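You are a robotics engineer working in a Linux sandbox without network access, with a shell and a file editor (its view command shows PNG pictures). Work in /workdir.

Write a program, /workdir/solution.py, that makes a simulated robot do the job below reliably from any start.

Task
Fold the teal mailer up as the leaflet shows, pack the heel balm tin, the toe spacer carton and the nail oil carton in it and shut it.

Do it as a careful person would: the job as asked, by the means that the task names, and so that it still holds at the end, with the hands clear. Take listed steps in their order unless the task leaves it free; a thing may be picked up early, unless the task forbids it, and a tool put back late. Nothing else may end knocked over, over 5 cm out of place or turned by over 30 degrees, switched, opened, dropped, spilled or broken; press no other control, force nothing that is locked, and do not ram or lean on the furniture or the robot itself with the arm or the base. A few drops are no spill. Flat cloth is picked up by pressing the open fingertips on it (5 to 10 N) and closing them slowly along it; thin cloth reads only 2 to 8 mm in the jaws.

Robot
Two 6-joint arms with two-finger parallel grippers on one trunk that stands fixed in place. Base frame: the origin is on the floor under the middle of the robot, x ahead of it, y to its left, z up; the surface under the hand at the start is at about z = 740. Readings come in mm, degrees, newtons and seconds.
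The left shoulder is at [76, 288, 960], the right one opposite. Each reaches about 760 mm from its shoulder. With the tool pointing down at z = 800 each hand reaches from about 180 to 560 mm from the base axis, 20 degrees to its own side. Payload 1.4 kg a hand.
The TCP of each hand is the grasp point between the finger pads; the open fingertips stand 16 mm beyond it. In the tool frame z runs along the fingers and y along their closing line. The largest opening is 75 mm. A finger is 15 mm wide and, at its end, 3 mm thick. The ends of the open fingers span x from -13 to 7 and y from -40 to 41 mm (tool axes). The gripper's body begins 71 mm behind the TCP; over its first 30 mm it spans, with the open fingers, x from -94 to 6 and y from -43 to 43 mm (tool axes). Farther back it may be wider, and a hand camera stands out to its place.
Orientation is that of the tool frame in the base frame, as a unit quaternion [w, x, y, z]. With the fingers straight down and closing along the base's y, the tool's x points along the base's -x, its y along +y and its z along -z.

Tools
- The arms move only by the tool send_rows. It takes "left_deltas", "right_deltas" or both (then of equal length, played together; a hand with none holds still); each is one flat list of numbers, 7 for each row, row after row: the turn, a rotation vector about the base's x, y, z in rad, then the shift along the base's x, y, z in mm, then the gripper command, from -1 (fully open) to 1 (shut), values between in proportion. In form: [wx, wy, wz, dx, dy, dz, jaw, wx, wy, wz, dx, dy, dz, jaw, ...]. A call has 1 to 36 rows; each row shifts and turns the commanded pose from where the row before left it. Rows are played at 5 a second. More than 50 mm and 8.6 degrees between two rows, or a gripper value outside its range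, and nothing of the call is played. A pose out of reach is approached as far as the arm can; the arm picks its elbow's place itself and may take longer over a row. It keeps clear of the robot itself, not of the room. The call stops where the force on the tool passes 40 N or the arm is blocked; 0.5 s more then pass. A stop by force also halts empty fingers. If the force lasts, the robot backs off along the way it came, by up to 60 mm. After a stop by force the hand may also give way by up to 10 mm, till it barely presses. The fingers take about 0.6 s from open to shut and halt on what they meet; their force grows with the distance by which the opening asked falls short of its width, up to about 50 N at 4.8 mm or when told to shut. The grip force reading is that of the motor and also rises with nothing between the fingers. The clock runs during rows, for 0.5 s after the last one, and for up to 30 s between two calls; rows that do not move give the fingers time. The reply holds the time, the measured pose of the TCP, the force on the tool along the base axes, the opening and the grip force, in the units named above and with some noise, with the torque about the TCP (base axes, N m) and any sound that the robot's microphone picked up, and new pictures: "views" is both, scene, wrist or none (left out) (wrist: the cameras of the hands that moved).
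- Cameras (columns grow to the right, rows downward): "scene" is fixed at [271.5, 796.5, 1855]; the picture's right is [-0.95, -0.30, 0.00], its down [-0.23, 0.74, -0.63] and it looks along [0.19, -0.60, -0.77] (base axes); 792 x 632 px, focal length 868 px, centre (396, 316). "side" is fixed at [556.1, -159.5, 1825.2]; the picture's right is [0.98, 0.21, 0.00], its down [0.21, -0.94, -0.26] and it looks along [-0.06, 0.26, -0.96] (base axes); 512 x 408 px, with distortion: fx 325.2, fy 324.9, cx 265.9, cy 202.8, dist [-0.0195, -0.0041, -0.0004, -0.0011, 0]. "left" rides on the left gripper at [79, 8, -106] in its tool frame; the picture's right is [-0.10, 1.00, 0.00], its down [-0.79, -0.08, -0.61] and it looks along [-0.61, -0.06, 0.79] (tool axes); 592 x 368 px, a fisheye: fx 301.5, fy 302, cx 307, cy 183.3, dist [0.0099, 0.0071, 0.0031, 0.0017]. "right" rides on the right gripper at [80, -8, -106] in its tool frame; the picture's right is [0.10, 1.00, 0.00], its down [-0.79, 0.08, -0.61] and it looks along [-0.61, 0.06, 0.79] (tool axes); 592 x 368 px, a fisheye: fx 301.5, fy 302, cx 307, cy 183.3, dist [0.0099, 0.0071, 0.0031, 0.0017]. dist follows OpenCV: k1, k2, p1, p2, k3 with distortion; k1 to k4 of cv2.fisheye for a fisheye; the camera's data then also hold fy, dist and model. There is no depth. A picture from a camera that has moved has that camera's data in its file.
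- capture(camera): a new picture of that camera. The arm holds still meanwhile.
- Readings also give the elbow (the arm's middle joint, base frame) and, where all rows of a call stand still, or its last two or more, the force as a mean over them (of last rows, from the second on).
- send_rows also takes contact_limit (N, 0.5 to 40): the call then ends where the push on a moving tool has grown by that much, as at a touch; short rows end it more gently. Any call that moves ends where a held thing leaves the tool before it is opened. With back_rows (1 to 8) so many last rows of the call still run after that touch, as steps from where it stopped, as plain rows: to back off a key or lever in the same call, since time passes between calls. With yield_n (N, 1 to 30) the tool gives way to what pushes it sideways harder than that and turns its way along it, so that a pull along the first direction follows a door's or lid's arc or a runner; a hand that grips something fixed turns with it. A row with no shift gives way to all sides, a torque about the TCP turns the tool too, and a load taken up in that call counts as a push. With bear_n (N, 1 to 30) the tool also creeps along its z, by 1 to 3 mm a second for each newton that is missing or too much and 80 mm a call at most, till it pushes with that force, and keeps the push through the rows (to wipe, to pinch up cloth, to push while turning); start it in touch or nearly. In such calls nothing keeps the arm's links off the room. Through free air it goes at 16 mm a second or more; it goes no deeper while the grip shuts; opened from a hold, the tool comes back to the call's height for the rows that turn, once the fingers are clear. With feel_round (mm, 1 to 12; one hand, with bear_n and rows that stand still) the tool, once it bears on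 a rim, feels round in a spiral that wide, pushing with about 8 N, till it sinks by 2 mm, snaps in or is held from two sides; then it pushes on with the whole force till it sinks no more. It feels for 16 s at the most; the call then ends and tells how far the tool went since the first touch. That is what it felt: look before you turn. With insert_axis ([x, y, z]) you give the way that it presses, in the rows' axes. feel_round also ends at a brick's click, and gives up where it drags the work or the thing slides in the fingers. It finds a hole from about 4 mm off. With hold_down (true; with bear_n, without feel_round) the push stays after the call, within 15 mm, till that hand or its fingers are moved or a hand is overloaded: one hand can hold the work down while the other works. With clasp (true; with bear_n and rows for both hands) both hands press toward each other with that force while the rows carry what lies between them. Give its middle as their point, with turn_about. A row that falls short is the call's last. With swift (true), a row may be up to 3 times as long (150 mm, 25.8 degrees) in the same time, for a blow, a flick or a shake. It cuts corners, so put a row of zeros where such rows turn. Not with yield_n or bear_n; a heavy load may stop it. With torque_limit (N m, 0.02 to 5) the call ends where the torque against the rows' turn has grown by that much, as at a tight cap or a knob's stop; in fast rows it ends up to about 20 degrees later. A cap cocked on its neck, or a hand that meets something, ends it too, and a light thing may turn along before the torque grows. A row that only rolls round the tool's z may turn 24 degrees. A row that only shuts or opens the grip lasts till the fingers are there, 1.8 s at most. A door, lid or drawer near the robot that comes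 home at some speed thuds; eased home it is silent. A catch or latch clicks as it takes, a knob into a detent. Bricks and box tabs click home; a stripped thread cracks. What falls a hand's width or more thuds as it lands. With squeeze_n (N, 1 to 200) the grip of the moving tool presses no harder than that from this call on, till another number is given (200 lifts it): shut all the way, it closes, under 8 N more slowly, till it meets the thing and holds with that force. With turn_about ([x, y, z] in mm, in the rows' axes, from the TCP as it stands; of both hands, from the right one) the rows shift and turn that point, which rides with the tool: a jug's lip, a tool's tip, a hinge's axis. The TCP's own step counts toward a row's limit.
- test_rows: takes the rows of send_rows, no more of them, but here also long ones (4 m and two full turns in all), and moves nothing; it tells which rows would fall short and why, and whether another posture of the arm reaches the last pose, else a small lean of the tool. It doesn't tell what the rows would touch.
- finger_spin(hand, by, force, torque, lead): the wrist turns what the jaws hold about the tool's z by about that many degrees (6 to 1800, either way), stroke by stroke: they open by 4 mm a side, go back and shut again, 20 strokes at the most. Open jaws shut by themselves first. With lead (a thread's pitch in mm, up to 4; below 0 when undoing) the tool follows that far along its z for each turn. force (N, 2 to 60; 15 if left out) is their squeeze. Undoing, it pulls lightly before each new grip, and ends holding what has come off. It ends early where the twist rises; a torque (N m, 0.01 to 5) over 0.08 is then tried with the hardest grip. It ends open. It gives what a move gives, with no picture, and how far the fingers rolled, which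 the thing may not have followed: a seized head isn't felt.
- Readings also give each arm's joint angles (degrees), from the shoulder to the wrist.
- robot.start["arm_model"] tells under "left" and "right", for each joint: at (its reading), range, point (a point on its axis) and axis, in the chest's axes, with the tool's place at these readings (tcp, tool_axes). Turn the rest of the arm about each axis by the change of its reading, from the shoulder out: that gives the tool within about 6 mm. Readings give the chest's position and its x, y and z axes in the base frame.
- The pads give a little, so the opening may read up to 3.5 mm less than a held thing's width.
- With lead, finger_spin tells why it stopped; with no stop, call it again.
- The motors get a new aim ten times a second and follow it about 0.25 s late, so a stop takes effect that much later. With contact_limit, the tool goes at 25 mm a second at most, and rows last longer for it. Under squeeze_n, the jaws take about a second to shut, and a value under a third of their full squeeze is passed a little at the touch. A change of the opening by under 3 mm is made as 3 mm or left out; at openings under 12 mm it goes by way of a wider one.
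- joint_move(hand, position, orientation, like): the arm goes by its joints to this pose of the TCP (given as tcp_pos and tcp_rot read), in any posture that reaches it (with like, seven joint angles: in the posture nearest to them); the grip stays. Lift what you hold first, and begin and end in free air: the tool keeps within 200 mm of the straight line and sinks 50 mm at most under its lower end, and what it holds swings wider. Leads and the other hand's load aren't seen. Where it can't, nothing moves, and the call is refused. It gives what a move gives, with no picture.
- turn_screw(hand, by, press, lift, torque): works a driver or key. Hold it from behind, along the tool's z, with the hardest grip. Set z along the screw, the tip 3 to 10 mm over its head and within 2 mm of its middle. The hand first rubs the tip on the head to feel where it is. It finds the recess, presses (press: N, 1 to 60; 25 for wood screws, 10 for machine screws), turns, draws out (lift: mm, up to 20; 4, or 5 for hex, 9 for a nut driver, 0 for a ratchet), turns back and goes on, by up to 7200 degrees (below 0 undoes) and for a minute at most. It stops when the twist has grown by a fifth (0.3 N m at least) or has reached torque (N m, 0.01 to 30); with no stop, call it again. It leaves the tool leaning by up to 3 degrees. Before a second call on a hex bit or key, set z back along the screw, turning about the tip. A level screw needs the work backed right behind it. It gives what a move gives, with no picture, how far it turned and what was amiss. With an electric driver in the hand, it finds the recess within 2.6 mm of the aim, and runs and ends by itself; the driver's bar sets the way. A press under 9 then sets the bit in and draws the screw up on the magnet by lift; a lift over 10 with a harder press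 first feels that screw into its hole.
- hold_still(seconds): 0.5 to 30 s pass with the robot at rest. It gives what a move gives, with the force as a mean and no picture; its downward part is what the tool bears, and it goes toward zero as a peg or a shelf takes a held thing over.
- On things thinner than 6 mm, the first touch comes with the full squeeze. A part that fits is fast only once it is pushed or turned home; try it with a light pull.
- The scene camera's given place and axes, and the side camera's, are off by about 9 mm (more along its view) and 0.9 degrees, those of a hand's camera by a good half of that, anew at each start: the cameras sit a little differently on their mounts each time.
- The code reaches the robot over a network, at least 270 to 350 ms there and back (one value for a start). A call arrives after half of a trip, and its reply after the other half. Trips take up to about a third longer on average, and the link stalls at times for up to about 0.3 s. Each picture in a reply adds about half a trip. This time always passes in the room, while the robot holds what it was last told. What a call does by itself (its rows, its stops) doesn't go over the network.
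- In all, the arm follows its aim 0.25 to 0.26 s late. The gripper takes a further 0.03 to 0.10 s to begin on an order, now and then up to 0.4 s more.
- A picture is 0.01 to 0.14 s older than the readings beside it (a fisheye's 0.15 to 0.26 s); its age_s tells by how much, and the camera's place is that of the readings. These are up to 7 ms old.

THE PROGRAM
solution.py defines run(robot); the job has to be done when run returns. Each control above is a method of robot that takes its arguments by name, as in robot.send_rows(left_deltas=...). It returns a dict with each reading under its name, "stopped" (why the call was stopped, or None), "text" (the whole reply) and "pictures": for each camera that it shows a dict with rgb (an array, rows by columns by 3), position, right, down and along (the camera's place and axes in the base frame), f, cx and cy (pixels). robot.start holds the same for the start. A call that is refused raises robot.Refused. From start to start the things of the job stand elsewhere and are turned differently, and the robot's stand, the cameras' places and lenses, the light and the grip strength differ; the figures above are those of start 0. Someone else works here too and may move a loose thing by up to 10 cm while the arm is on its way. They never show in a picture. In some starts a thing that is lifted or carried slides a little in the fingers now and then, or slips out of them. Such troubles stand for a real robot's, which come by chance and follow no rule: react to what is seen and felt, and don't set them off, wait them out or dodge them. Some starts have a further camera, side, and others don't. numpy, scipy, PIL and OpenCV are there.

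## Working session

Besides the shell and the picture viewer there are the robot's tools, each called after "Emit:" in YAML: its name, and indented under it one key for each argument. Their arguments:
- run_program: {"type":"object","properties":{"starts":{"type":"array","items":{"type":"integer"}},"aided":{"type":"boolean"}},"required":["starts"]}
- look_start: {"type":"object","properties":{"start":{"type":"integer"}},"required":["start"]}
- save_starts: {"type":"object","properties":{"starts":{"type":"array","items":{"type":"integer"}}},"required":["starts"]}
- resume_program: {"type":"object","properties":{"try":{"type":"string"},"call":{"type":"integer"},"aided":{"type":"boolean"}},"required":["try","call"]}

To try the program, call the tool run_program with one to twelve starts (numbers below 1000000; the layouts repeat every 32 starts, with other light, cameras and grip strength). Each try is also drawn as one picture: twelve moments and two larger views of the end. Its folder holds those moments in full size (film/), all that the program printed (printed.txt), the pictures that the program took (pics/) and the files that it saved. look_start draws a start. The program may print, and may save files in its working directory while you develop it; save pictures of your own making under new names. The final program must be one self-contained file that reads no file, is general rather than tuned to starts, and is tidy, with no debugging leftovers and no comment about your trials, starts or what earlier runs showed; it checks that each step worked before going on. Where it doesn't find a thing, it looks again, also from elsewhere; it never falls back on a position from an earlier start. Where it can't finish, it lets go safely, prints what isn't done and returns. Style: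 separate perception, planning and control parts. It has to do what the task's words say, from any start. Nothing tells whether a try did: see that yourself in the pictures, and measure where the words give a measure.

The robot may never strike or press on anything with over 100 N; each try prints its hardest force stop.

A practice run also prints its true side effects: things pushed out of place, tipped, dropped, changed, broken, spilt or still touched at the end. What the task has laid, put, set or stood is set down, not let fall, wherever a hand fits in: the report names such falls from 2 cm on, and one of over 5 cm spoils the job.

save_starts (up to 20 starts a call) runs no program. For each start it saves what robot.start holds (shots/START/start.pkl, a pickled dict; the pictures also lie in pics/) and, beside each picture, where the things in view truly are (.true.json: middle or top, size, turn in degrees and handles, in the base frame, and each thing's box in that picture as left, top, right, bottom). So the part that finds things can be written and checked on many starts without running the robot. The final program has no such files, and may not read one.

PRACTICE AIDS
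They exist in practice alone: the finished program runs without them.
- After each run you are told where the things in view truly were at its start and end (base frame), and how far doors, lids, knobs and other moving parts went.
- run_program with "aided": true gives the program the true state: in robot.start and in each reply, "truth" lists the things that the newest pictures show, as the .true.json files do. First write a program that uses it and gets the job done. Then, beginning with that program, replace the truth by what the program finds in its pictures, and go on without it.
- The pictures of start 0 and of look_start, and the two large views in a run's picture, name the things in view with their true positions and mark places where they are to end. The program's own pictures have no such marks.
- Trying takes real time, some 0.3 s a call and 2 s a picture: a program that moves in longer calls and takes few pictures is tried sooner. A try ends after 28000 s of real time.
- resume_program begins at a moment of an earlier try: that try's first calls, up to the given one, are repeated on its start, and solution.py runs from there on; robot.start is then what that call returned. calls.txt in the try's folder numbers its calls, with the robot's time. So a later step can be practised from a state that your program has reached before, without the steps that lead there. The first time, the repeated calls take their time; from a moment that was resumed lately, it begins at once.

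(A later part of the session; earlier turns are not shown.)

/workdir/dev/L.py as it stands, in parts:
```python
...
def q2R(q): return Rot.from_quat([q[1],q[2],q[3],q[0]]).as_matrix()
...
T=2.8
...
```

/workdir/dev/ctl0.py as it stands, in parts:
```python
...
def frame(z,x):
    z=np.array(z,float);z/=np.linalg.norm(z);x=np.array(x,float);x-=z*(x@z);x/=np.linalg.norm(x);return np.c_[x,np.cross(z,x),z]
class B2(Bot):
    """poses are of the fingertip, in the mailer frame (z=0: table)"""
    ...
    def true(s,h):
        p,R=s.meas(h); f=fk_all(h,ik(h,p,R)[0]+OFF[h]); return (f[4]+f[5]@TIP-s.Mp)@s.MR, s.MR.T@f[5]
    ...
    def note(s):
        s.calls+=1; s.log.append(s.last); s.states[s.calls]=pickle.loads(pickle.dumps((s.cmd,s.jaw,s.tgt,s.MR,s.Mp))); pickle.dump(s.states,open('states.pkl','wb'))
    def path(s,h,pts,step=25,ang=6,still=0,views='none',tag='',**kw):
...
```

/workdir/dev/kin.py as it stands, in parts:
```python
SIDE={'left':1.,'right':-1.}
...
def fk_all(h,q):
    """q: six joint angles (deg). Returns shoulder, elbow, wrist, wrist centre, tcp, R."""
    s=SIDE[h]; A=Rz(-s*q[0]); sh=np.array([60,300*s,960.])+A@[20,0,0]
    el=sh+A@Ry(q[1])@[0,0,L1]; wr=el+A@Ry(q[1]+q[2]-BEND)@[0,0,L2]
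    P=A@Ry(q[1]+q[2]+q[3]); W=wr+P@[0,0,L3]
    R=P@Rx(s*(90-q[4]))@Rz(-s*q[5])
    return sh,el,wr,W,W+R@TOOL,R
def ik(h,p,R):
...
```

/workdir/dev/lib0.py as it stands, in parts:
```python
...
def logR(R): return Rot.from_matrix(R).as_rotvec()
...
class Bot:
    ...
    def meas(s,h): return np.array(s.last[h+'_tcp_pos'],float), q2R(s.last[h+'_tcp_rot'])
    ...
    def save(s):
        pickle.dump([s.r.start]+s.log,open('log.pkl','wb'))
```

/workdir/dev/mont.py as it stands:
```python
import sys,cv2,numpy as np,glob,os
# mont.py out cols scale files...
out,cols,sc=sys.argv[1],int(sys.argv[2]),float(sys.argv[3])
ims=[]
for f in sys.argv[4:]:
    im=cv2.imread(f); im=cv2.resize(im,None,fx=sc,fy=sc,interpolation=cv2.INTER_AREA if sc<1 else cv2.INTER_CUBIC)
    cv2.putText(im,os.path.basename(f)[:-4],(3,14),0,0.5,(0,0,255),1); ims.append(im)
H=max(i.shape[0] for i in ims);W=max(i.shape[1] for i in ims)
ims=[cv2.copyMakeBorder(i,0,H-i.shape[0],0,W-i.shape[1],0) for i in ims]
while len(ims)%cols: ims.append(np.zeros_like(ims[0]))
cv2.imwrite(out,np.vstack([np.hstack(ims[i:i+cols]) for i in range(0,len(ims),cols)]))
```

Emit:
run_program:
  starts: [0]
  aided: true

```text
start 0: the program ran to its end; ended at 36 s after 17 calls; force stops 0; side effects: none; picture: runs/005_start0/film.png
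truly, at the start (base frame, mm): teal mailer middle [357.0, 34.0, 741.0], turned -76.0 degrees; heel balm tin middle [579.0, -226.0, 756.0], turned 132.0 degrees; teal mailer inside top [360.0, 35.0, 743.0], turned -76.0 degrees; toe spacer carton middle [524.0, -285.0, 756.0], turned 137.0 degrees; nail oil carton middle [473.0, -340.0, 757.0], turned 142.0 degrees; teal mailer front wall middle [266.0, 12.0, 741.0], turned to 0.0 degrees (shut 90.0, open 0.0); teal mailer left outer wall middle [325.0, 165.0, 741.0], turned to 0.0 degrees (shut 90.0, open 0.0); teal mailer left front ear middle [237.0, 136.0, 741.0], turned to -0.0 degrees (shut 90.0, open 0.0); teal mailer back wall middle [447.0, 56.0, 741.0], turned to -0.0 degrees (shut 90.0, open 0.0); teal mailer left wall top middle [316.0, 199.0, 741.0], turned to 0.0 degrees (shut 90.0, open 0.0); teal mailer left back ear middle [415.0, 180.0, 741.0], turned to 0.0 degrees (shut 90.0, open 0.0); teal mailer left inner wall middle [308.0, 232.0, 741.0], turned to 0.0 degrees (shut 90.0, open 0.0); teal mailer right outer wall middle [389.0, -97.0, 741.0], turned to 0.0 degrees (shut 90.0, open 0.0); teal mailer right front ear middle [298.0, -111.0, 741.0], turned to -0.0 degrees (shut 90.0, open 0.0); teal mailer right inner wall middle [405.0, -164.0, 741.0], turned to 0.0 degrees (shut 90.0, open 0.0); teal mailer right back ear middle [476.0, -68.0, 741.0], turned to 0.0 degrees (shut 90.0, open 0.0)
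truly, at the end (base frame, mm): teal mailer middle [357.0, 34.0, 741.0], turned -76.0 degrees; heel balm tin middle [579.0, -226.0, 756.0], turned 132.0 degrees; teal mailer inside top [360.0, 35.0, 743.0], turned -76.0 degrees; toe spacer carton middle [524.0, -285.0, 756.0], turned 137.0 degrees; nail oil carton middle [473.0, -340.0, 757.0], turned 142.0 degrees; teal mailer right outer wall middle [389.0, -97.0, 741.0], turned to 0.0 degrees (shut 90.0, open 0.0); teal mailer front wall middle [266.0, 12.0, 741.0], turned to 0.0 degrees (shut 90.0, open 0.0); teal mailer right back ear middle [476.0, -68.0, 741.0], turned to 0.0 degrees (shut 90.0, open 0.0); teal mailer left front ear middle [237.0, 136.0, 741.0], turned to -0.0 degrees (shut 90.0, open 0.0); teal mailer right wall top middle [397.0, -131.0, 741.0], turned to 0.0 degrees (shut 90.0, open 0.0); teal mailer back wall middle [447.0, 56.0, 741.0], turned to -0.0 degrees (shut 90.0, open 0.0); teal mailer right inner wall middle [405.0, -164.0, 741.0], turned to 0.0 degrees (shut 90.0, open 0.0); teal mailer right front ear middle [298.0, -111.0, 741.0], turned to -0.0 degrees (shut 90.0, open 0.0); teal mailer left outer wall middle [325.0, 165.0, 741.0], turned to 0.0 degrees (shut 90.0, open 0.0); teal mailer left wall top middle [316.0, 199.0, 741.0], turned to 0.0 degrees (shut 90.0, open 0.0); teal mailer right lid wing middle [564.0, -34.0, 741.0], turned to 0.0 degrees (shut 90.0, open 0.0)
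truly, parts that move: teal mailer front wall turns from 90 (shut) to 0 (open) degrees: 0 at the start, 0 to 0 on the way, 0 at the end; teal mailer left outer wall turns from 90 (shut) to 0 (open) degrees: 0 at the start, 0 to 0 on the way, 0 at the end; teal mailer left front ear turns from 90 (shut) to 0 (open) degrees: -0 at the start, -0 to -0 on the way, -0 at the end; teal mailer back wall turns from 90 (shut) to 0 (open) degrees: -0 at the start, -0 to -0 on the way, -0 at the end; teal mailer left wall top turns from 90 (shut) to 0 (open) degrees: 0 at the start, 0 to 0 on the way, 0 at the end; teal mailer left back ear turns from 90 (shut) to 0 (open) degrees: 0 at the start, 0 to 0 on the way, 0 at the end; teal mailer left inner wall turns from 90 (shut) to 0 (open) degrees: 0 at the start, 0 to 0 on the way, 0 at the end; teal mailer right outer wall turns from 90 (shut) to 0 (open) degrees: 0 at the start, 0 to 0 on the way, 0 at the end
as much as was asked; the commanded pose now lies on the row's line, as far along as the tool got"]
4  right tip [ 22.2 -72.6  13.1] err [-0.1  0.  -0.2] [0.  0.1 0. ] F [ 0.1  0.6 -1.6] w 0.0 
5  right tip [ 23.6 -72.2  12.8] err [1.2 0.4 2.6] [ 0.1 -0.1 -0. ] F [ 0.7 -0.5  0.2] w 0.0 
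6  right tip [ 25.2 -71.7  12.6] err [2.8 0.9 5.4] [ 0.1 -0.6 -0. ] F [0.4 0.1 0.1] w 0.0 
7  right tip [ 26.5 -71.5  10.3] err [4.1 1.1 7. ] [ 0.3 -0.7 -0. ] F [0.4 0.3 0.7] w 0.0 
8  right tip [ 26.5 -71.6   5. ] err [4.2 1.  6.7] [ 0.3 -0.7 -0. ] F [-0.8 -0.5  0.5] w 0.0 
9  left tip [-133.5   46.4   32.3] err [ 1.5 -3.6  2.3] [-0.1  0.1 -0.2] F [-0.8 -0.7  1.5] w 0.0 
       M [357.0, 34.0, 741.0] -76.0 0, right outer wall=0, front wall=0, right back ear=0, right wall top=0, left front ear=-0, back wall=-0, right inner wall=0, right front ear=-0, right lid wing=0, left outer wall=0, lid=0
10  left tip [-133.8   47.2    8.6] err [0. 0. 0.] [0. 0. 0.] F [-0.4  0.2  1. ] w 0.0 ["left hand out of reach, approached as far as the arm can: row 10 (row 10: the arm would meet the robot's body; short by 3.0 mm and 0.0 degrees)"]
11  left tip [-133.8   47.2    8.6] err [0. 0. 0.] [0. 0. 0.] F [-0.2 -0.5  1.6] w 0.0 
       M [357.0, 34.0, 741.0] -76.0 0, right outer wall=0, front wall=0, right back ear=0, left front ear=-0, right wall top=0, back wall=-0, right inner wall=0, right front ear=-0, left outer wall=0, right lid wing=0, lid=0
12  left tip [-132.4   49.5    6.7] err [-2.6  2.2 -1.8] [ 0.4  0.1 -0. ] F [-0.8  0.5  0.6] w 0.0 
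13  left tip [-127.2   48.3    8. ] err [-1.4  1.1 -0.5] [ 0.1 -0.1  0.1] F [-1.5  1.4  0.8] w 0.0 
14  left tip [-122.2   48.9    7.9] err [-0.4  1.6 -0.7] [ 0.4 -0.3  0.4] F [-2.2  1.4  1.4] w 0.0 
15  left tip [-118.7   49.     7.7] err [-0.8  1.8 -0.9] [ 0.5 -0.3  0.3] F [-1.6  1.7 -0.1] w 0.0 
16  left tip [-117.7   51.4   13.7] err [-1.9  4.2 -6.8] [1.4 0.1 0.3] F [-0.7 -0.4 -1.6] w 0.0 
       M [357.0, 34.0, 741.0] -76.0 0, right outer wall=0, front wall=0, left front ear=-0, right back ear=0, right wall top=0, back wall=-0, right inner wall=0, right front ear=-0, left outer wall=0, right lid wing=0, left wall top=0
17  left tip [-108.3   51.9   31.4] err [-2.5  4.7 -7.2] [1.4 0.2 0.3] F [-0.3 -0.7 -1.3] w 0.0 
       M [357.0, 34.0, 741.0] -76.0 0, right outer wall=0, front wall=0, right back ear=0, left front ear=-0, right wall top=0, back wall=-0, right inner wall=0, right front ear=-0, left outer wall=0, left wall top=0, right lid wing=0
```

```bash
cd /workdir; head -4 runs/005_start0/printed.txt; python3 dev/mont.py v/a.png 2 1 $(ls runs/005_start0/pics/*.png | tail -4)
```

```text
1  left tip [-59.3 139.1 149.7] err [ 0.7 -0.9 -0.3] [0.4 0.2 0. ] F [ 2.8 -3.2  0.9] w 0.0 
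2  right tip [ 20.6 -74.2  42.9] err [ 0.6 -4.2  2.9] [-0.7 -0.1 -0.1] F [-2.1 -0.9  0.5] w 0.0 
3  right tip [ 22.4 -72.6  13.3] err [0. 0. 0.] [0. 0. 0.] F [ 2.3  1.1 -1.6] w 0.0 ["stopped in row 12 (right hand): the force on the tool changed by as much as was asked; the commanded pose now lies on the row's line, as far along as the tool got"]
4  right tip [ 22.2 -72.6  13.1] err [-0.1  0.  -0.2] [0.  0.1 0. ] F [ 0.1  0.6 -1.6] w 0.0 
```

View /workdir/v/a.png

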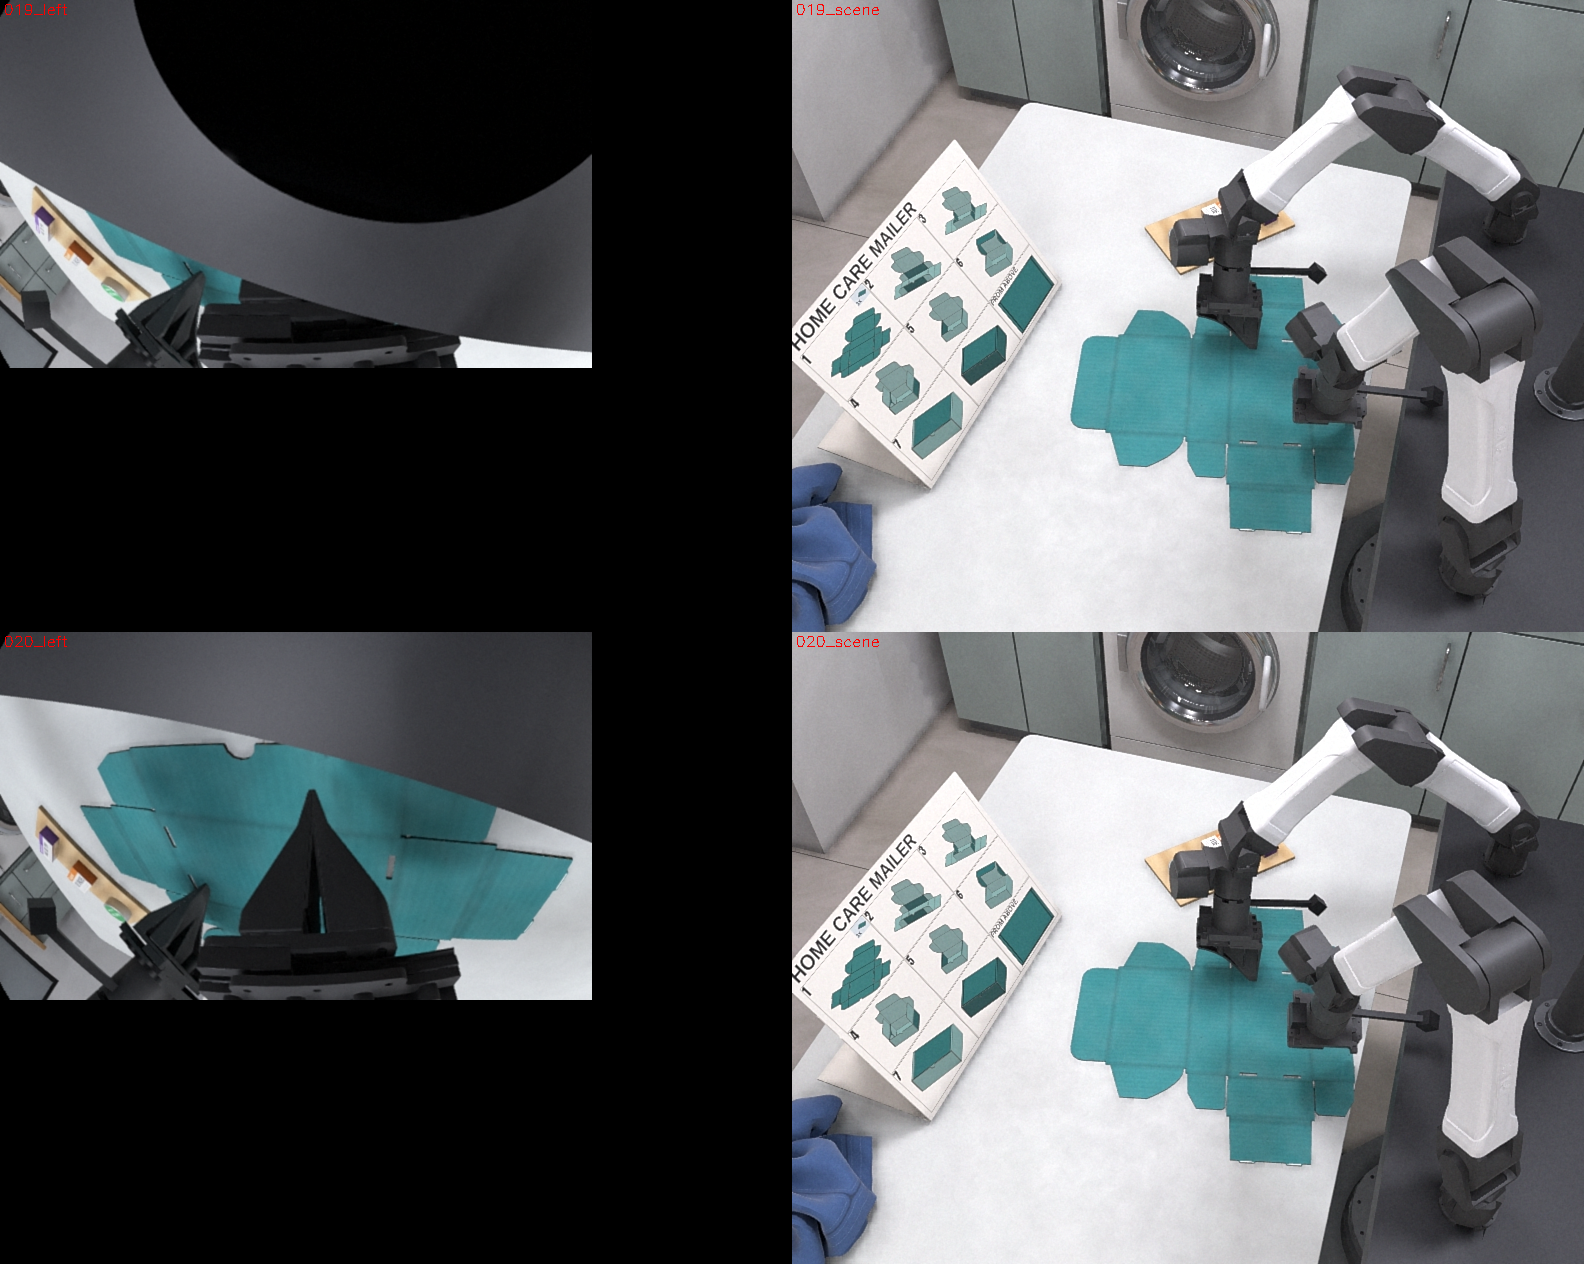

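```bash
cd /workdir; cat > dev/e4.py <<'E'
def run(robot):
    b=B2(robot)
    def js(h):
        qc=ik(h,*b.cmd[h])[0]; qm=ik(h,*b.meas(h))[0]; print('      dq',np.array2string(qm-qc,precision=2))
    def jm(h,dq,n,still=0):
        q0=ik(h,*b.cmd[h])[0]; rows=[]
        for k in range(1,n+1):
            f=fk_all(h,q0+np.array(dq)*k/n); c=(f[4],f[5]); rows+=[*logR(c[1]@b.cmd[h][1].T),*(c[0]-b.cmd[h][0]),b.jaw[h]]; b.cmd[h]=c
        b.last=robot.send_rows(**{h+'_deltas':[float(x) for x in rows+([0]*6+[b.jaw[h]])*still]}); b.note()
        qc=ik(h,*b.cmd[h])[0]; qm=ik(h,*b.meas(h))[0]; print(h,dq,n,'dq',np.array2string(qm-qc,precision=2),b.last[h+'_force'],b.last[h+'_moment'])
        b.tgt[h]=b.true(h)
    RR=frame([0,.4,-1],[-1,0,0]); RL=frame([0,-.3,-1],[-1,0,0])
    b.path('left',([-20,180,100],RL,1))
    b.path('right',([20,-120,100],RR,1),still=2)
    for h in SIDE:
        for a,n in ((3,12),(-3,12),(3,3),(-3,3),(3,1),(-3,1),(.3,1),(.3,1),(.3,1),(.3,1),(.3,1),(.3,1),(.3,1),(-2.1,3)):
            jm(h,[a,a,-a,a,a,a],n)
    b.path('right',([20,-70,30],RR,1),still=2)
    for z in (10,0,-5,-10,-20,-30,-20,-10,-5,0,5,-20): b.path('right',([20,-70,z],RR),step=5,still=2); js('right')
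    b.save()
E
cat dev/lib0.py dev/kin.py dev/ctl0.py dev/e4.py > solution.py
```

```text
(no output)
```

Emit:
run_program:
  starts: [0]
  aided: true

```text
start 0: the program ran to its end; ended at 67 s after 43 calls; force stops 0; side effects: parcel is still touched; picture: runs/006_start0/film.png
truly, at the start (base frame, mm): teal mailer middle [357.0, 34.0, 741.0], turned -76.0 degrees; heel balm tin middle [579.0, -226.0, 756.0], turned 132.0 degrees; teal mailer inside top [360.0, 35.0, 743.0], turned -76.0 degrees; toe spacer carton middle [524.0, -285.0, 756.0], turned 137.0 degrees; nail oil carton middle [473.0, -340.0, 757.0], turned 142.0 degrees; teal mailer front wall middle [266.0, 12.0, 741.0], turned to 0.0 degrees (shut 90.0, open 0.0); teal mailer left outer wall middle [325.0, 165.0, 741.0], turned to 0.0 degrees (shut 90.0, open 0.0); teal mailer left front ear middle [237.0, 136.0, 741.0], turned to -0.0 degrees (shut 90.0, open 0.0); teal mailer back wall middle [447.0, 56.0, 741.0], turned to -0.0 degrees (shut 90.0, open 0.0); teal mailer left wall top middle [316.0, 199.0, 741.0], turned to 0.0 degrees (shut 90.0, open 0.0); teal mailer left back ear middle [415.0, 180.0, 741.0], turned to 0.0 degrees (shut 90.0, open 0.0); teal mailer left inner wall middle [308.0, 232.0, 741.0], turned to 0.0 degrees (shut 90.0, open 0.0); teal mailer right outer wall middle [389.0, -97.0, 741.0], turned to 0.0 degrees (shut 90.0, open 0.0); teal mailer right front ear middle [298.0, -111.0, 741.0], turned to -0.0 degrees (shut 90.0, open 0.0); teal mailer right inner wall middle [405.0, -164.0, 741.0], turned to 0.0 degrees (shut 90.0, open 0.0); teal mailer right back ear middle [476.0, -68.0, 741.0], turned to 0.0 degrees (shut 90.0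, open 0.0)
truly, at the end (base frame, mm): teal mailer middle [357.0, 34.0, 741.0], turned -76.0 degrees; heel balm tin middle [579.0, -226.0, 756.0], turned 132.0 degrees; teal mailer inside top [360.0, 35.0, 743.0], turned -76.0 degrees; toe spacer carton middle [524.0, -285.0, 756.0], turned 137.0 degrees; nail oil carton middle [473.0, -340.0, 757.0], turned 142.0 degrees; teal mailer right outer wall middle [389.0, -97.0, 741.0], turned to 0.0 degrees (shut 90.0, open 0.0); teal mailer right back ear middle [476.0, -68.0, 741.0], turned to 0.0 degrees (shut 90.0, open 0.0); teal mailer right wall top middle [397.0, -131.0, 741.0], turned to -0.0 degrees (shut 90.0, open 0.0); teal mailer back wall middle [447.0, 56.0, 741.0], turned to 0.0 degrees (shut 90.0, open 0.0); teal mailer left wall top middle [316.0, 199.0, 741.0], turned to 0.0 degrees (shut 90.0, open 0.0); teal mailer left inner wall middle [308.0, 232.0, 741.0], turned to 0.0 degrees (shut 90.0, open 0.0); teal mailer right front ear middle [298.0, -111.0, 741.0], turned to 0.0 degrees (shut 90.0, open 0.0); teal mailer right inner wall middle [405.0, -164.0, 741.0], turned to -0.0 degrees (shut 90.0, open 0.0); teal mailer left outer wall middle [324.0, 165.0, 741.0], turned to -0.0 degrees (shut 90.0, open 0.0); teal mailer front wall middle [266.0, 12.0, 742.0], turned to 0.0 degrees (shut 90.0, open 0.0); teal mailer left front ear middle [237.0, 136.0, 742.0], turned to -0.0 degrees (shut 90.0, open 0.0)
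truly, parts that move: teal mailer front wall turns from 90 (shut) to 0 (open) degrees: 0 at the start, 0 to 0 on the way, 0 at the end; teal mailer left outer wall turns from 90 (shut) to 0 (open) degrees: 0 at the start, 0 to 0 on the way, -0 at the end; teal mailer left front ear turns from 90 (shut) to 0 (open) degrees: -0 at the start, -0 to -0 on the way, -0 at the end; teal mailer back wall turns from 90 (shut) to 0 (open) degrees: -0 at the start, -0 to -0 on the way, 0 at the end; teal mailer left wall top turns from 90 (shut) to 0 (open) degrees: 0 at the start, 0 to 0 on the way, 0 at the end; teal mailer left back ear turns from 90 (shut) to 0 (open) degrees: 0 at the start, 0 to 0 on the way, 0 at the end; teal mailer left inner wall turns from 90 (shut) to 0 (open) degrees: 0 at the start, 0 to 0 on the way, 0 at the end; teal mailer right outer wall turns from 90 (shut) to 0 (open) degrees: 0 at the start, 0 to 0 on the way, 0 at the end
9 -0.3   0.47 -0.08 -0.13 -0.52] [-4.4, -2.0, -1.2] [0.01, -0.02, 0.03]
right [0.3, 0.3, -0.3, 0.3, 0.3, 0.3] 1 dq [-0.17 -0.42  0.15  0.16 -0.25 -0.17] [-0.6, -0.6, 0.3] [0.02, 0.0, 0.02]
right [0.3, 0.3, -0.3, 0.3, 0.3, 0.3] 1 dq [-0.28 -0.67  0.26  0.07 -0.46 -0.3 ] [-1.0, -1.0, 0.8] [0.06, 0.02, 0.05]
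right [0.3, 0.3, -0.3, 0.3, 0.3, 0.3] 1 dq [-0.15 -0.64  0.14  0.27 -0.19 -0.26] [-3.6, -2.1, -0.1] [0.05, -0.02, 0.03]
right [0.3, 0.3, -0.3, 0.3, 0.3, 0.3] 1 dq [-0.24 -0.87  0.44 -0.19 -0.48 -0.33] [0.0, -0.3, 1.0] [0.05, 0.0, 0.06]
right [-2.1, -2.1, 2.1, -2.1, -2.1, -2.1] 3 dq [ 0.36  0.98 -0.68  0.45  0.61  0.43] [6.6, 1.8, -0.5] [0.0, 0.03, 0.0]
31  right tip [ 23.1 -71.1  36.3] err [ 3.1 -1.1  6.3] [ 0.2 -0.9  0.1] F [-1.2 -0.4  0.9] w 0.0 
32  right tip [ 24.1 -70.6  15.8] err [ 4.1 -0.6  5.8] [ 0.2 -0.9  0.1] F [-0.2 -0.   2.4] w 0.0 
      dq [-0.2  -0.66 -0.33  0.22 -0.04 -0.34]
33  right tip [ 23.9 -70.6   6.6] err [ 3.9 -0.6  6.6] [ 0.2 -0.9  0.1] F [ 0.9 -0.3  0.6] w 0.0 
      dq [-0.2  -0.82 -0.24  0.29 -0.03 -0.33]
34  right tip [ 24.2 -70.3   2.3] err [ 4.2 -0.3  7.3] [ 0.2 -0.9  0.1] F [-0.4 -1.5  2.2] w 0.0 
      dq [-0.17 -0.88 -0.32  0.42 -0.03 -0.31]
35  right tip [ 24.1 -70.4   1.6] err [ 4.1 -0.4 11.6] [ 0.2 -0.9  0.1] F [-0.9 -0.7  4. ] w 0.0 
      dq [-0.18 -1.44 -0.36  1.03 -0.03 -0.32]
36  right tip [ 23.8 -70.4   0.8] err [ 3.8 -0.4 20.8] [ 0.2 -0.9  0.1] F [-3.  -2.5  8.1] w 0.0 
      dq [-0.17 -2.73 -0.31  2.25 -0.03 -0.3 ]
37  right tip [ 23.9 -70.3   0.1] err [ 3.9 -0.3 30.1] [ 0.8 -0.5 -0.2] F [-3.6 -3.6 11.8] w 0.0 
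      dq [-0.4  -3.81 -0.42  3.61 -0.62 -0.18]
38  right tip [ 24.1 -70.3   0.8] err [ 4.1 -0.3 20.8] [ 0.8 -0.5 -0.2] F [-1.  -2.7  8.7] w 0.0 
      dq [-0.4  -2.48 -0.55  2.4  -0.62 -0.19]
39  right tip [ 24.1 -70.4   1.4] err [ 4.1 -0.4 11.4] [ 1.  -0.4 -0.2] F [ 1.1 -1.   5.7] w 0.0 
      dq [-0.52 -1.16 -0.54  1.12 -0.88 -0.29]
40  right tip [ 24.1 -70.5   1.9] err [ 4.1 -0.5  6.9] [ 1.  -0.4 -0.2] F [ 1.  -0.8  3.6] w 0.0 
      dq [-0.53 -0.58 -0.46  0.48 -0.88 -0.3 ]
41  right tip [ 24.1 -70.5   2.4] err [ 4.1 -0.5  2.4] [ 1.  -0.4 -0.2] F [ 3.2 -0.1  1.8] w 0.0 
      dq [-0.53 -0.   -0.38 -0.18 -0.88 -0.3 ]
42  right tip [ 24.1 -70.8   3.1] err [ 4.1 -0.8 -1.9] [ 0.9 -0.4 -0.1] F [ 3.1 -0.  -1.7] w 0.0 
      dq [-0.51  0.53 -0.32 -0.73 -0.78 -0.31]
43  right tip [ 23.9 -70.7   0.8] err [ 3.9 -0.7 20.8] [ 0.8 -0.5 -0.3] F [-2.3 -1.6  7.9] w 0.0 
      dq [-0.45 -2.55 -0.4   2.32 -0.62 -0.12]
```

```bash
cd /workdir; cat $(ls -d runs/* | tail -1)/printed.txt | head -32
```

```text
1  left tip [-18.3 180.8  98.8] err [ 1.7  0.8 -1.2] [0.6 0.5 0.2] F [ 3.1 -2.3  0. ] w 0.0 
2  right tip [  18.8 -124.4  102. ] err [-1.2 -4.4  2. ] [-0.7 -0.2 -0.5] F [-2.2 -0.4 -0.3] w 0.0 
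left [3, 3, -3, 3, 3, 3] 12 dq [-0.37 -0.43  0.54 -0.39 -0.2  -0.24] [-2.2, 0.7, -0.3] [-0.03, -0.05, -0.06]
left [-3, -3, 3, -3, -3, -3] 12 dq [ 0.3   0.66 -0.38  0.25  0.43  0.56] [3.9, -0.2, -0.5] [0.03, 0.01, 0.04]
left [3, 3, -3, 3, 3, 3] 3 dq [-0.25 -0.33  0.41 -0.28 -0.23 -0.12] [-2.1, 1.0, 1.1] [-0.05, -0.01, -0.08]
left [-3, -3, 3, -3, -3, -3] 3 dq [-0.09  0.54  0.    0.01  0.18  0.31] [1.7, -1.0, 0.9] [0.04, 0.02, 0.03]
left [3, 3, -3, 3, 3, 3] 1 dq [-0.07 -0.44  0.46 -0.22 -0.22 -0.3 ] [-2.8, 0.7, -0.1] [-0.07, -0.03, -0.02]
left [-3, -3, 3, -3, -3, -3] 1 dq [ 0.08  0.91 -0.51  0.18  0.3   0.23] [4.7, -0.6, 0.3] [0.07, 0.05, 0.05]
left [0.3, 0.3, -0.3, 0.3, 0.3, 0.3] 1 dq [-0.12  0.58 -0.14  0.03 -0.05  0.01] [-0.8, -0.5, -0.1] [0.01, -0.03, -0.01]
left [0.3, 0.3, -0.3, 0.3, 0.3, 0.3] 1 dq [-0.33  0.27  0.18 -0.29 -0.34 -0.2 ] [0.4, -0.7, -1.5] [0.0, 0.01, 0.0]
left [0.3, 0.3, -0.3, 0.3, 0.3, 0.3] 1 dq [-0.58 -0.05  0.52 -0.43 -0.33 -0.48] [-0.7, 1.1, -1.3] [-0.02, 0.0, -0.02]
left [0.3, 0.3, -0.3, 0.3, 0.3, 0.3] 1 dq [-0.39 -0.37  0.86 -0.71 -0.53 -0.54] [-1.5, 0.5, -1.5] [0.03, -0.02, 0.0]
left [0.3, 0.3, -0.3, 0.3, 0.3, 0.3] 1 dq [-0.47 -0.25  0.42 -0.23 -0.58 -0.47] [-0.4, 0.7, -0.7] [-0.03, -0.03, -0.01]
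left [0.3, 0.3, -0.3, 0.3, 0.3, 0.3] 1 dq [-0.31 -0.5   0.59 -0.31 -0.22 -0.12] [-2.9, 1.2, 0.3] [-0.04, -0.01, -0.07]
left [0.3, 0.3, -0.3, 0.3, 0.3, 0.3] 1 dq [-0.6  -0.3   0.34 -0.09 -0.52 -0.35] [-1.8, 0.1, -0.4] [0.01, -0.01, -0.04]
left [-2.1, -2.1, 2.1, -2.1, -2.1, -2.1] 3 dq [ 0.06  0.45 -0.3   0.42  0.18  0.1 ] [0.0, -1.3, -0.3] [0.05, -0.03, 0.05]
right [3, 3, -3, 3, 3, 3] 12 dq [-0.24 -0.47  0.01  0.11 -0.37 -0.68] [-1.6, -1.3, 0.7] [0.06, 0.0, 0.04]
right [-3, -3, 3, -3, -3, -3] 12 dq [ 0.39  1.08 -0.51  0.33  0.81  0.55] [1.7, 1.9, -1.3] [-0.08, -0.02, -0.04]
right [3, 3, -3, 3, 3, 3] 3 dq [-0.12 -0.77  0.77 -0.54 -0.2  -0.17] [-4.5, -1.2, 0.4] [0.06, -0.05, 0.02]
right [-3, -3, 3, -3, -3, -3] 3 dq [ 0.21  0.65  0.17 -0.11  0.52  0.06] [3.3, 1.5, -1.0] [-0.08, 0.01, 0.01]
right [3, 3, -3, 3, 3, 3] 1 dq [-0.15 -0.87  0.6  -0.41 -0.01 -0.29] [-6.3, -3.4, 1.3] [0.06, 0.01, 0.02]
right [-3, -3, 3, -3, -3, -3] 1 dq [ 0.27  0.58  0.45 -0.27  0.74  0.11] [6.2, 2.3, -0.5] [-0.09, 0.04, -0.05]
right [0.3, 0.3, -0.3, 0.3, 0.3, 0.3] 1 dq [-0.02  0.28  0.8  -0.39  0.37 -0.24] [0.5, 0.4, -1.4] [-0.02, -0.03, 0.01]
right [0.3, 0.3, -0.3, 0.3, 0.3, 0.3] 1 dq [-0.02 -0.01  1.   -0.55  0.16 -0.36] [-1.9, -1.1, -1.1] [-0.03, 0.01, 0.03]
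right [0.3, 0.3, -0.3, 0.3, 0.3, 0.3] 1 dq [-0.19 -0.3   0.47 -0.08 -0.13 -0.52] [-4.4, -2.0, -1.2] [0.01, -0.02, 0.03]
right [0.3, 0.3, -0.3, 0.3, 0.3, 0.3] 1 dq [-0.17 -0.42  0.15  0.16 -0.25 -0.17] [-0.6, -0.6, 0.3] [0.02, 0.0, 0.02]
right [0.3, 0.3, -0.3, 0.3, 0.3, 0.3] 1 dq [-0.28 -0.67  0.26  0.07 -0.46 -0.3 ] [-1.0, -1.0, 0.8] [0.06, 0.02, 0.05]
right [0.3, 0.3, -0.3, 0.3, 0.3, 0.3] 1 dq [-0.15 -0.64  0.14  0.27 -0.19 -0.26] [-3.6, -2.1, -0.1] [0.05, -0.02, 0.03]
right [0.3, 0.3, -0.3, 0.3, 0.3, 0.3] 1 dq [-0.24 -0.87  0.44 -0.19 -0.48 -0.33] [0.0, -0.3, 1.0] [0.05, 0.0, 0.06]
right [-2.1, -2.1, 2.1, -2.1, -2.1, -2.1] 3 dq [ 0.36  0.98 -0.68  0.45  0.61  0.43] [6.6, 1.8, -0.5] [0.0, 0.03, 0.0]
31  right tip [ 23.1 -71.1  36.3] err [ 3.1 -1.1  6.3] [ 0.2 -0.9  0.1] F [-1.2 -0.4  0.9] w 0.0 
32  right tip [ 24.1 -70.6  15.8] err [ 4.1 -0.6  5.8] [ 0.2 -0.9  0.1] F [-0.2 -0.   2.4] w 0.0 
```

```bash
cd /workdir; cat > dev/e5.py <<'E'
def run(robot):
    b=B2(robot,state=('006_start0',43))
    t=np.radians(20)
    R=frame([np.sin(t),-0.1,-np.cos(t)],[0,1,0]); y=R[:,1]*np.sign(R[0,1])
    o=y*39
    def P(u,z,v=60): return (np.array([u,v,z])+o,R,-1)
    b.path('left',P(-133,40),still=2)
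    b.path('left',P(-133,-10),step=8,still=2,views='wrist')
    for u in (-125,-118,-110): b.path('left',P(u,-10),step=4,still=1)
    b.path('left',P(-108,10),step=4,still=1,views='both')
    b.path('left',P(-105,25),step=4,still=1,views='both')
    b.path('left',P(-90,40),step=4,still=1,views='both')
    b.save()
E
cat dev/lib0.py dev/kin.py dev/ctl0.py dev/e5.py > solution.py
```

```text
(no output)
```

Emit:
resume_program:
  try: "006_start0"
  call: 43
  aided: true

```text
start 0: the program ran to its end; ended at 86 s after 8 calls; force stops 0; side effects: parcel is still touched; picture: runs/007_start0/film.png
truly, at the start (base frame, mm): teal mailer middle [357.0, 34.0, 741.0], turned -76.0 degrees; heel balm tin middle [579.0, -226.0, 756.0], turned 132.0 degrees; teal mailer inside top [360.0, 35.0, 743.0], turned -76.0 degrees; toe spacer carton middle [524.0, -285.0, 756.0], turned 137.0 degrees; nail oil carton middle [473.0, -340.0, 757.0], turned 142.0 degrees; teal mailer front wall middle [266.0, 12.0, 741.0], turned to 0.0 degrees (shut 90.0, open 0.0); teal mailer left outer wall middle [325.0, 165.0, 741.0], turned to 0.0 degrees (shut 90.0, open 0.0); teal mailer left front ear middle [237.0, 136.0, 741.0], turned to -0.0 degrees (shut 90.0, open 0.0); teal mailer back wall middle [447.0, 56.0, 741.0], turned to -0.0 degrees (shut 90.0, open 0.0); teal mailer left wall top middle [316.0, 199.0, 741.0], turned to 0.0 degrees (shut 90.0, open 0.0); teal mailer left back ear middle [415.0, 180.0, 741.0], turned to 0.0 degrees (shut 90.0, open 0.0); teal mailer left inner wall middle [308.0, 232.0, 741.0], turned to 0.0 degrees (shut 90.0, open 0.0); teal mailer right outer wall middle [389.0, -97.0, 741.0], turned to 0.0 degrees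 (shut 90.0, open 0.0); teal mailer right front ear middle [298.0, -111.0, 741.0], turned to -0.0 degrees (shut 90.0, open 0.0); teal mailer right inner wall middle [405.0, -164.0, 741.0], turned to 0.0 degrees (shut 90.0, open 0.0); teal mailer right back ear middle [476.0, -68.0, 741.0], turned to 0.0 degrees (shut 90.0, open 0.0)
truly, at the end (base frame, mm): teal mailer middle [359.0, 36.0, 741.0], turned -78.0 degrees; heel balm tin middle [579.0, -226.0, 756.0], turned 132.0 degrees; teal mailer inside top [363.0, 37.0, 743.0], turned -78.0 degrees; toe spacer carton middle [524.0, -285.0, 756.0], turned 137.0 degrees; nail oil carton middle [473.0, -340.0, 757.0], turned 142.0 degrees; teal mailer right outer wall middle [388.0, -96.0, 742.0], turned to 0.0 degrees (shut 90.0, open 0.0); teal mailer right back ear middle [476.0, -69.0, 742.0], turned to 0.0 degrees (shut 90.0, open 0.0); teal mailer front wall middle [269.0, 16.0, 741.0], turned to -0.0 degrees (shut 90.0, open 0.0); teal mailer left front ear middle [242.0, 141.0, 742.0], turned to 0.0 degrees (shut 90.0, open 0.0); teal mailer right wall top middle [396.0, -130.0, 742.0], turned to -0.0 degrees (shut 90.0, open 0.0); teal mailer back wall middle [450.0, 56.0, 741.0], turned to 0.0 degrees (shut 90.0, open 0.0); teal mailer left outer wall middle [330.0, 168.0, 741.0], turned to -0.0 degrees (shut 90.0, open 0.0); teal mailer right front ear middle [297.0, -108.0, 742.0], turned to 0.0 degrees (shut 90.0, open 0.0); teal mailer right inner wall middle [403.0, -163.0, 742.0], turned to -0.0 degrees (shut 90.0, open 0.0); teal mailer left wall top middle [323.0, 202.0, 741.0], turned to 0.0 degrees (shut 90.0, open 0.0); teal mailer right lid wing middle [565.0, -37.0, 742.0], turned to 0.0 degrees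 (shut 90.0, open 0.0)
truly, parts that move: teal mailer front wall turns from 90 (shut) to 0 (open) degrees: 0 at the start, 0 to 0 on the way, -0 at the end; teal mailer left outer wall turns from 90 (shut) to 0 (open) degrees: 0 at the start, 0 to 0 on the way, -0 at the end; teal mailer left front ear turns from 90 (shut) to 0 (open) degrees: -0 at the start, -0 to -0 on the way, 0 at the end; teal mailer back wall turns from 90 (shut) to 0 (open) degrees: -0 at the start, -0 to -0 on the way, 0 at the end; teal mailer left wall top turns from 90 (shut) to 0 (open) degrees: 0 at the start, 0 to 0 on the way, 0 at the end; teal mailer left back ear turns from 90 (shut) to 0 (open) degrees: 0 at the start, 0 to 0 on the way, 0 at the end; teal mailer left inner wall turns from 90 (shut) to 0 (open) degrees: 0 at the start, 0 to 0 on the way, 0 at the end; teal mailer right outer wall turns from 90 (shut) to 0 (open) degrees: 0 at the start, 0 to 0 on the way, 0 at the end
44  left tip [-96.8  61.   54.2] err [-0.4  1.   0.8] [-0.2  0.3  0.5] F [0.6 0.8 0.1] w 75.0 
45  left tip [-96.9  59.1  15.3] err [-0.6 -0.9 12. ] [-0.6  0.2  0.3] F [-2.3  1.8 10.2] w 74.8 
       M [357.0, 34.0, 741.0] -76.0 0, right outer wall=0, front wall=0, left front ear=0, right back ear=0, right wall top=-0, back wall=0, right front ear=0, right inner wall=-0, left outer wall=0, left wall top=-0, right lid wing=0
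46  left tip [-96.   58.6  14.4] err [-7.6 -1.4 11. ] [-0.4  1.  -0.6] F [-5.2  1.6 11.4] w 75.0 
47  left tip [-95.2  58.6  13.4] err [-13.9  -1.4  10.1] [-0.2  2.6 -0.8] F [-6.3  2.3 12.4] w 75.0 
48  left tip [-94.8  58.5  12.5] err [-21.5  -1.5   9.2] [-0.4  4.1 -1. ] F [-7.5  2.7 13.2] w 75.0 
49  left tip [-81.2  64.8  16.9] err [-9.8  4.8 -6.5] [0.7 2.  0. ] F [-2.2 -0.3  1.1] w 75.0 
       M [359.0, 36.0, 741.0] -78.0 0, right outer wall=0, front wall=-0, left front ear=0, right back ear=0, right wall top=0, back wall=0, left outer wall=0, right front ear=0, right inner wall=-0, left wall top=0, right lid wing=0
50  left tip [-72.7  62.8  32.9] err [-4.3  2.8 -5.4] [0.4 0.8 0.1] F [-0.2 -0.  -2.6] w 75.0 
       M [359.0, 36.0, 741.0] -78.0 0, right outer wall=0, front wall=-0, left front ear=0, right back ear=0, right wall top=0, back wall=-0, left outer wall=-0, right front ear=0, right inner wall=-0, left wall top=0, right lid wing=0
51  left tip [-55.6  64.1  48. ] err [-2.3  4.1 -5.4] [0.6 0.3 0.2] F [ 0.1  0.1 -1.4] w 75.0 
       M [359.0, 36.0, 741.0] -78.0 0, right outer wall=0, right back ear=0, front wall=-0, left front ear=0, right wall top=-0, back wall=0, left outer wall=-0, right front ear=0, right inner wall=-0, left wall top=0, right lid wing=0
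```

```bash
cd /workdir; cat >> dev/kin.py <<'E'
def jac(h,q,pt=np.zeros(3)):
    f=fk_all(h,q); p=f[4]+f[5]@pt; J=[]
    for e in np.eye(6):
        g=fk_all(h,q+e*.01); J.append(np.r_[(g[4]+g[5]@pt-p)/1000,logR(g[5]@f[5].T)]/np.radians(.01))
    return np.array(J).T
E
cat dev/lib0.py dev/kin.py dev/cam.py dev/model0.py > dev/L.py; cat > /tmp/t.py <<'E'
import sys; sys.path.insert(0,'dev')
from L import *
np.set_printoptions(precision=2)
X=[];Y=[]
for run,c0 in (('006_start0',0),('007_start0',43)):
    L=pickle.load(open(f'runs/{run}/log.pkl','rb')); S=pickle.load(open(f'runs/{run}/states.pkl','rb'))
    for k in S:
        r=L[k-c0]
        for h in SIDE:
            q=ik(h,r[h+'_tcp_pos'],q2R(r[h+'_tcp_rot']))[0]; qc=ik(h,*S[k][0][h])[0]
            tau=jac(h,q).T@np.r_[r.get(h+'_mean force',r[h+'_force']),r[h+'_moment']]
            X.append(q-qc);Y.append(tau)
            if k>33 and ((h=='right') == (k<=43)): print(k,h,q-qc,tau)
X=np.array(X);Y=np.array(Y)
for j in range(6):
    k=X[:,j]@Y[:,j]/(X[:,j]@X[:,j]); print(j,k,np.degrees(k),(Y[:,j]-k*X[:,j]).std())
E
python3 /tmp/t.py
```

```text
34 right [-0.17 -0.88 -0.32  0.42 -0.03 -0.31] [-0.16 -0.93 -0.29  0.14 -0.09 -0.04]
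35 right [-0.18 -1.44 -0.36  1.03 -0.03 -0.32] [-0.13 -1.42 -0.25  0.43 -0.2  -0.01]
36 right [-0.17 -2.73 -0.31  2.25 -0.03 -0.3 ] [-0.35 -2.88 -0.57  0.8  -0.36  0.03]
37 right [-0.4  -3.81 -0.42  3.61 -0.62 -0.18] [-0.58 -3.73 -0.53  1.27 -0.51  0.07]
38 right [-0.4  -2.48 -0.55  2.4  -0.62 -0.19] [-0.68 -2.99 -1.    0.55 -0.3   0.06]
39 right [-0.52 -1.16 -0.54  1.12 -0.88 -0.29] [-1.02 -2.44 -1.38 -0.05 -0.06  0.05]
40 right [-0.53 -0.58 -0.46  0.48 -0.88 -0.3 ] [-0.62 -1.61 -1.05 -0.17 -0.02 -0.02]
41 right [-0.53 -0.   -0.38 -0.18 -0.88 -0.3 ] [-0.57 -0.96 -0.96 -0.4   0.1  -0.04]
42 right [-0.51  0.53 -0.32 -0.73 -0.78 -0.31] [-0.48 -0.15 -0.97 -0.8   0.15 -0.06]
43 right [-0.45 -2.55 -0.4   2.32 -0.62 -0.12] [-0.56 -2.58 -0.74  0.56 -0.31  0.04]
44 left [-0.21 -0.34  0.09  0.27 -0.31  0.41] [-0.22  0.11  0.48  0.37  0.07 -0.  ]
45 left [-0.03 -2.53 -0.17  2.27 -0.23  0.34] [ 0.17 -2.44 -0.57  0.78  0.18 -0.05]
46 left [ 0.87 -2.58 -0.05  2.65 -0.98  0.45] [ 1.17 -2.47 -0.51  0.79 -0.37  0.11]
47 left [ 1.13 -2.63 -0.23  3.53 -2.46  0.82] [ 1.41 -2.5  -0.17  1.11 -0.6   0.15]
48 left [ 1.63 -2.92  0.04  3.95 -3.86  1.47] [ 1.61 -2.54  0.06  1.32 -0.78  0.26]
49 left [ 0.51  0.51  0.66  0.29 -1.6   0.9 ] [ 0.6  -0.26 -0.04  0.06 -0.4   0.13]
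50 left [ 0.24  0.61  0.55 -0.4  -0.56  0.47] [ 0.04  0.65  0.38 -0.08 -0.27  0.11]
51 left [ 0.1   0.57  0.72 -0.53  0.01  0.36] [-0.06  0.37  0.24 -0.03 -0.06  0.04]
0 0.6279016220089796 35.97611289053325 0.3236290630317442
1 0.7731757268332702 44.29970596950621 0.6445383495448449
2 1.434649610935887 82.19936778671192 0.4734159809360829
3 0.21065277527366014 12.069514965898511 0.5931049876982315
4 0.16037411988374137 9.188760212463476 0.12781606678439103
5 0.15875439720840234 9.095956939184912 0.04730446251235135
```

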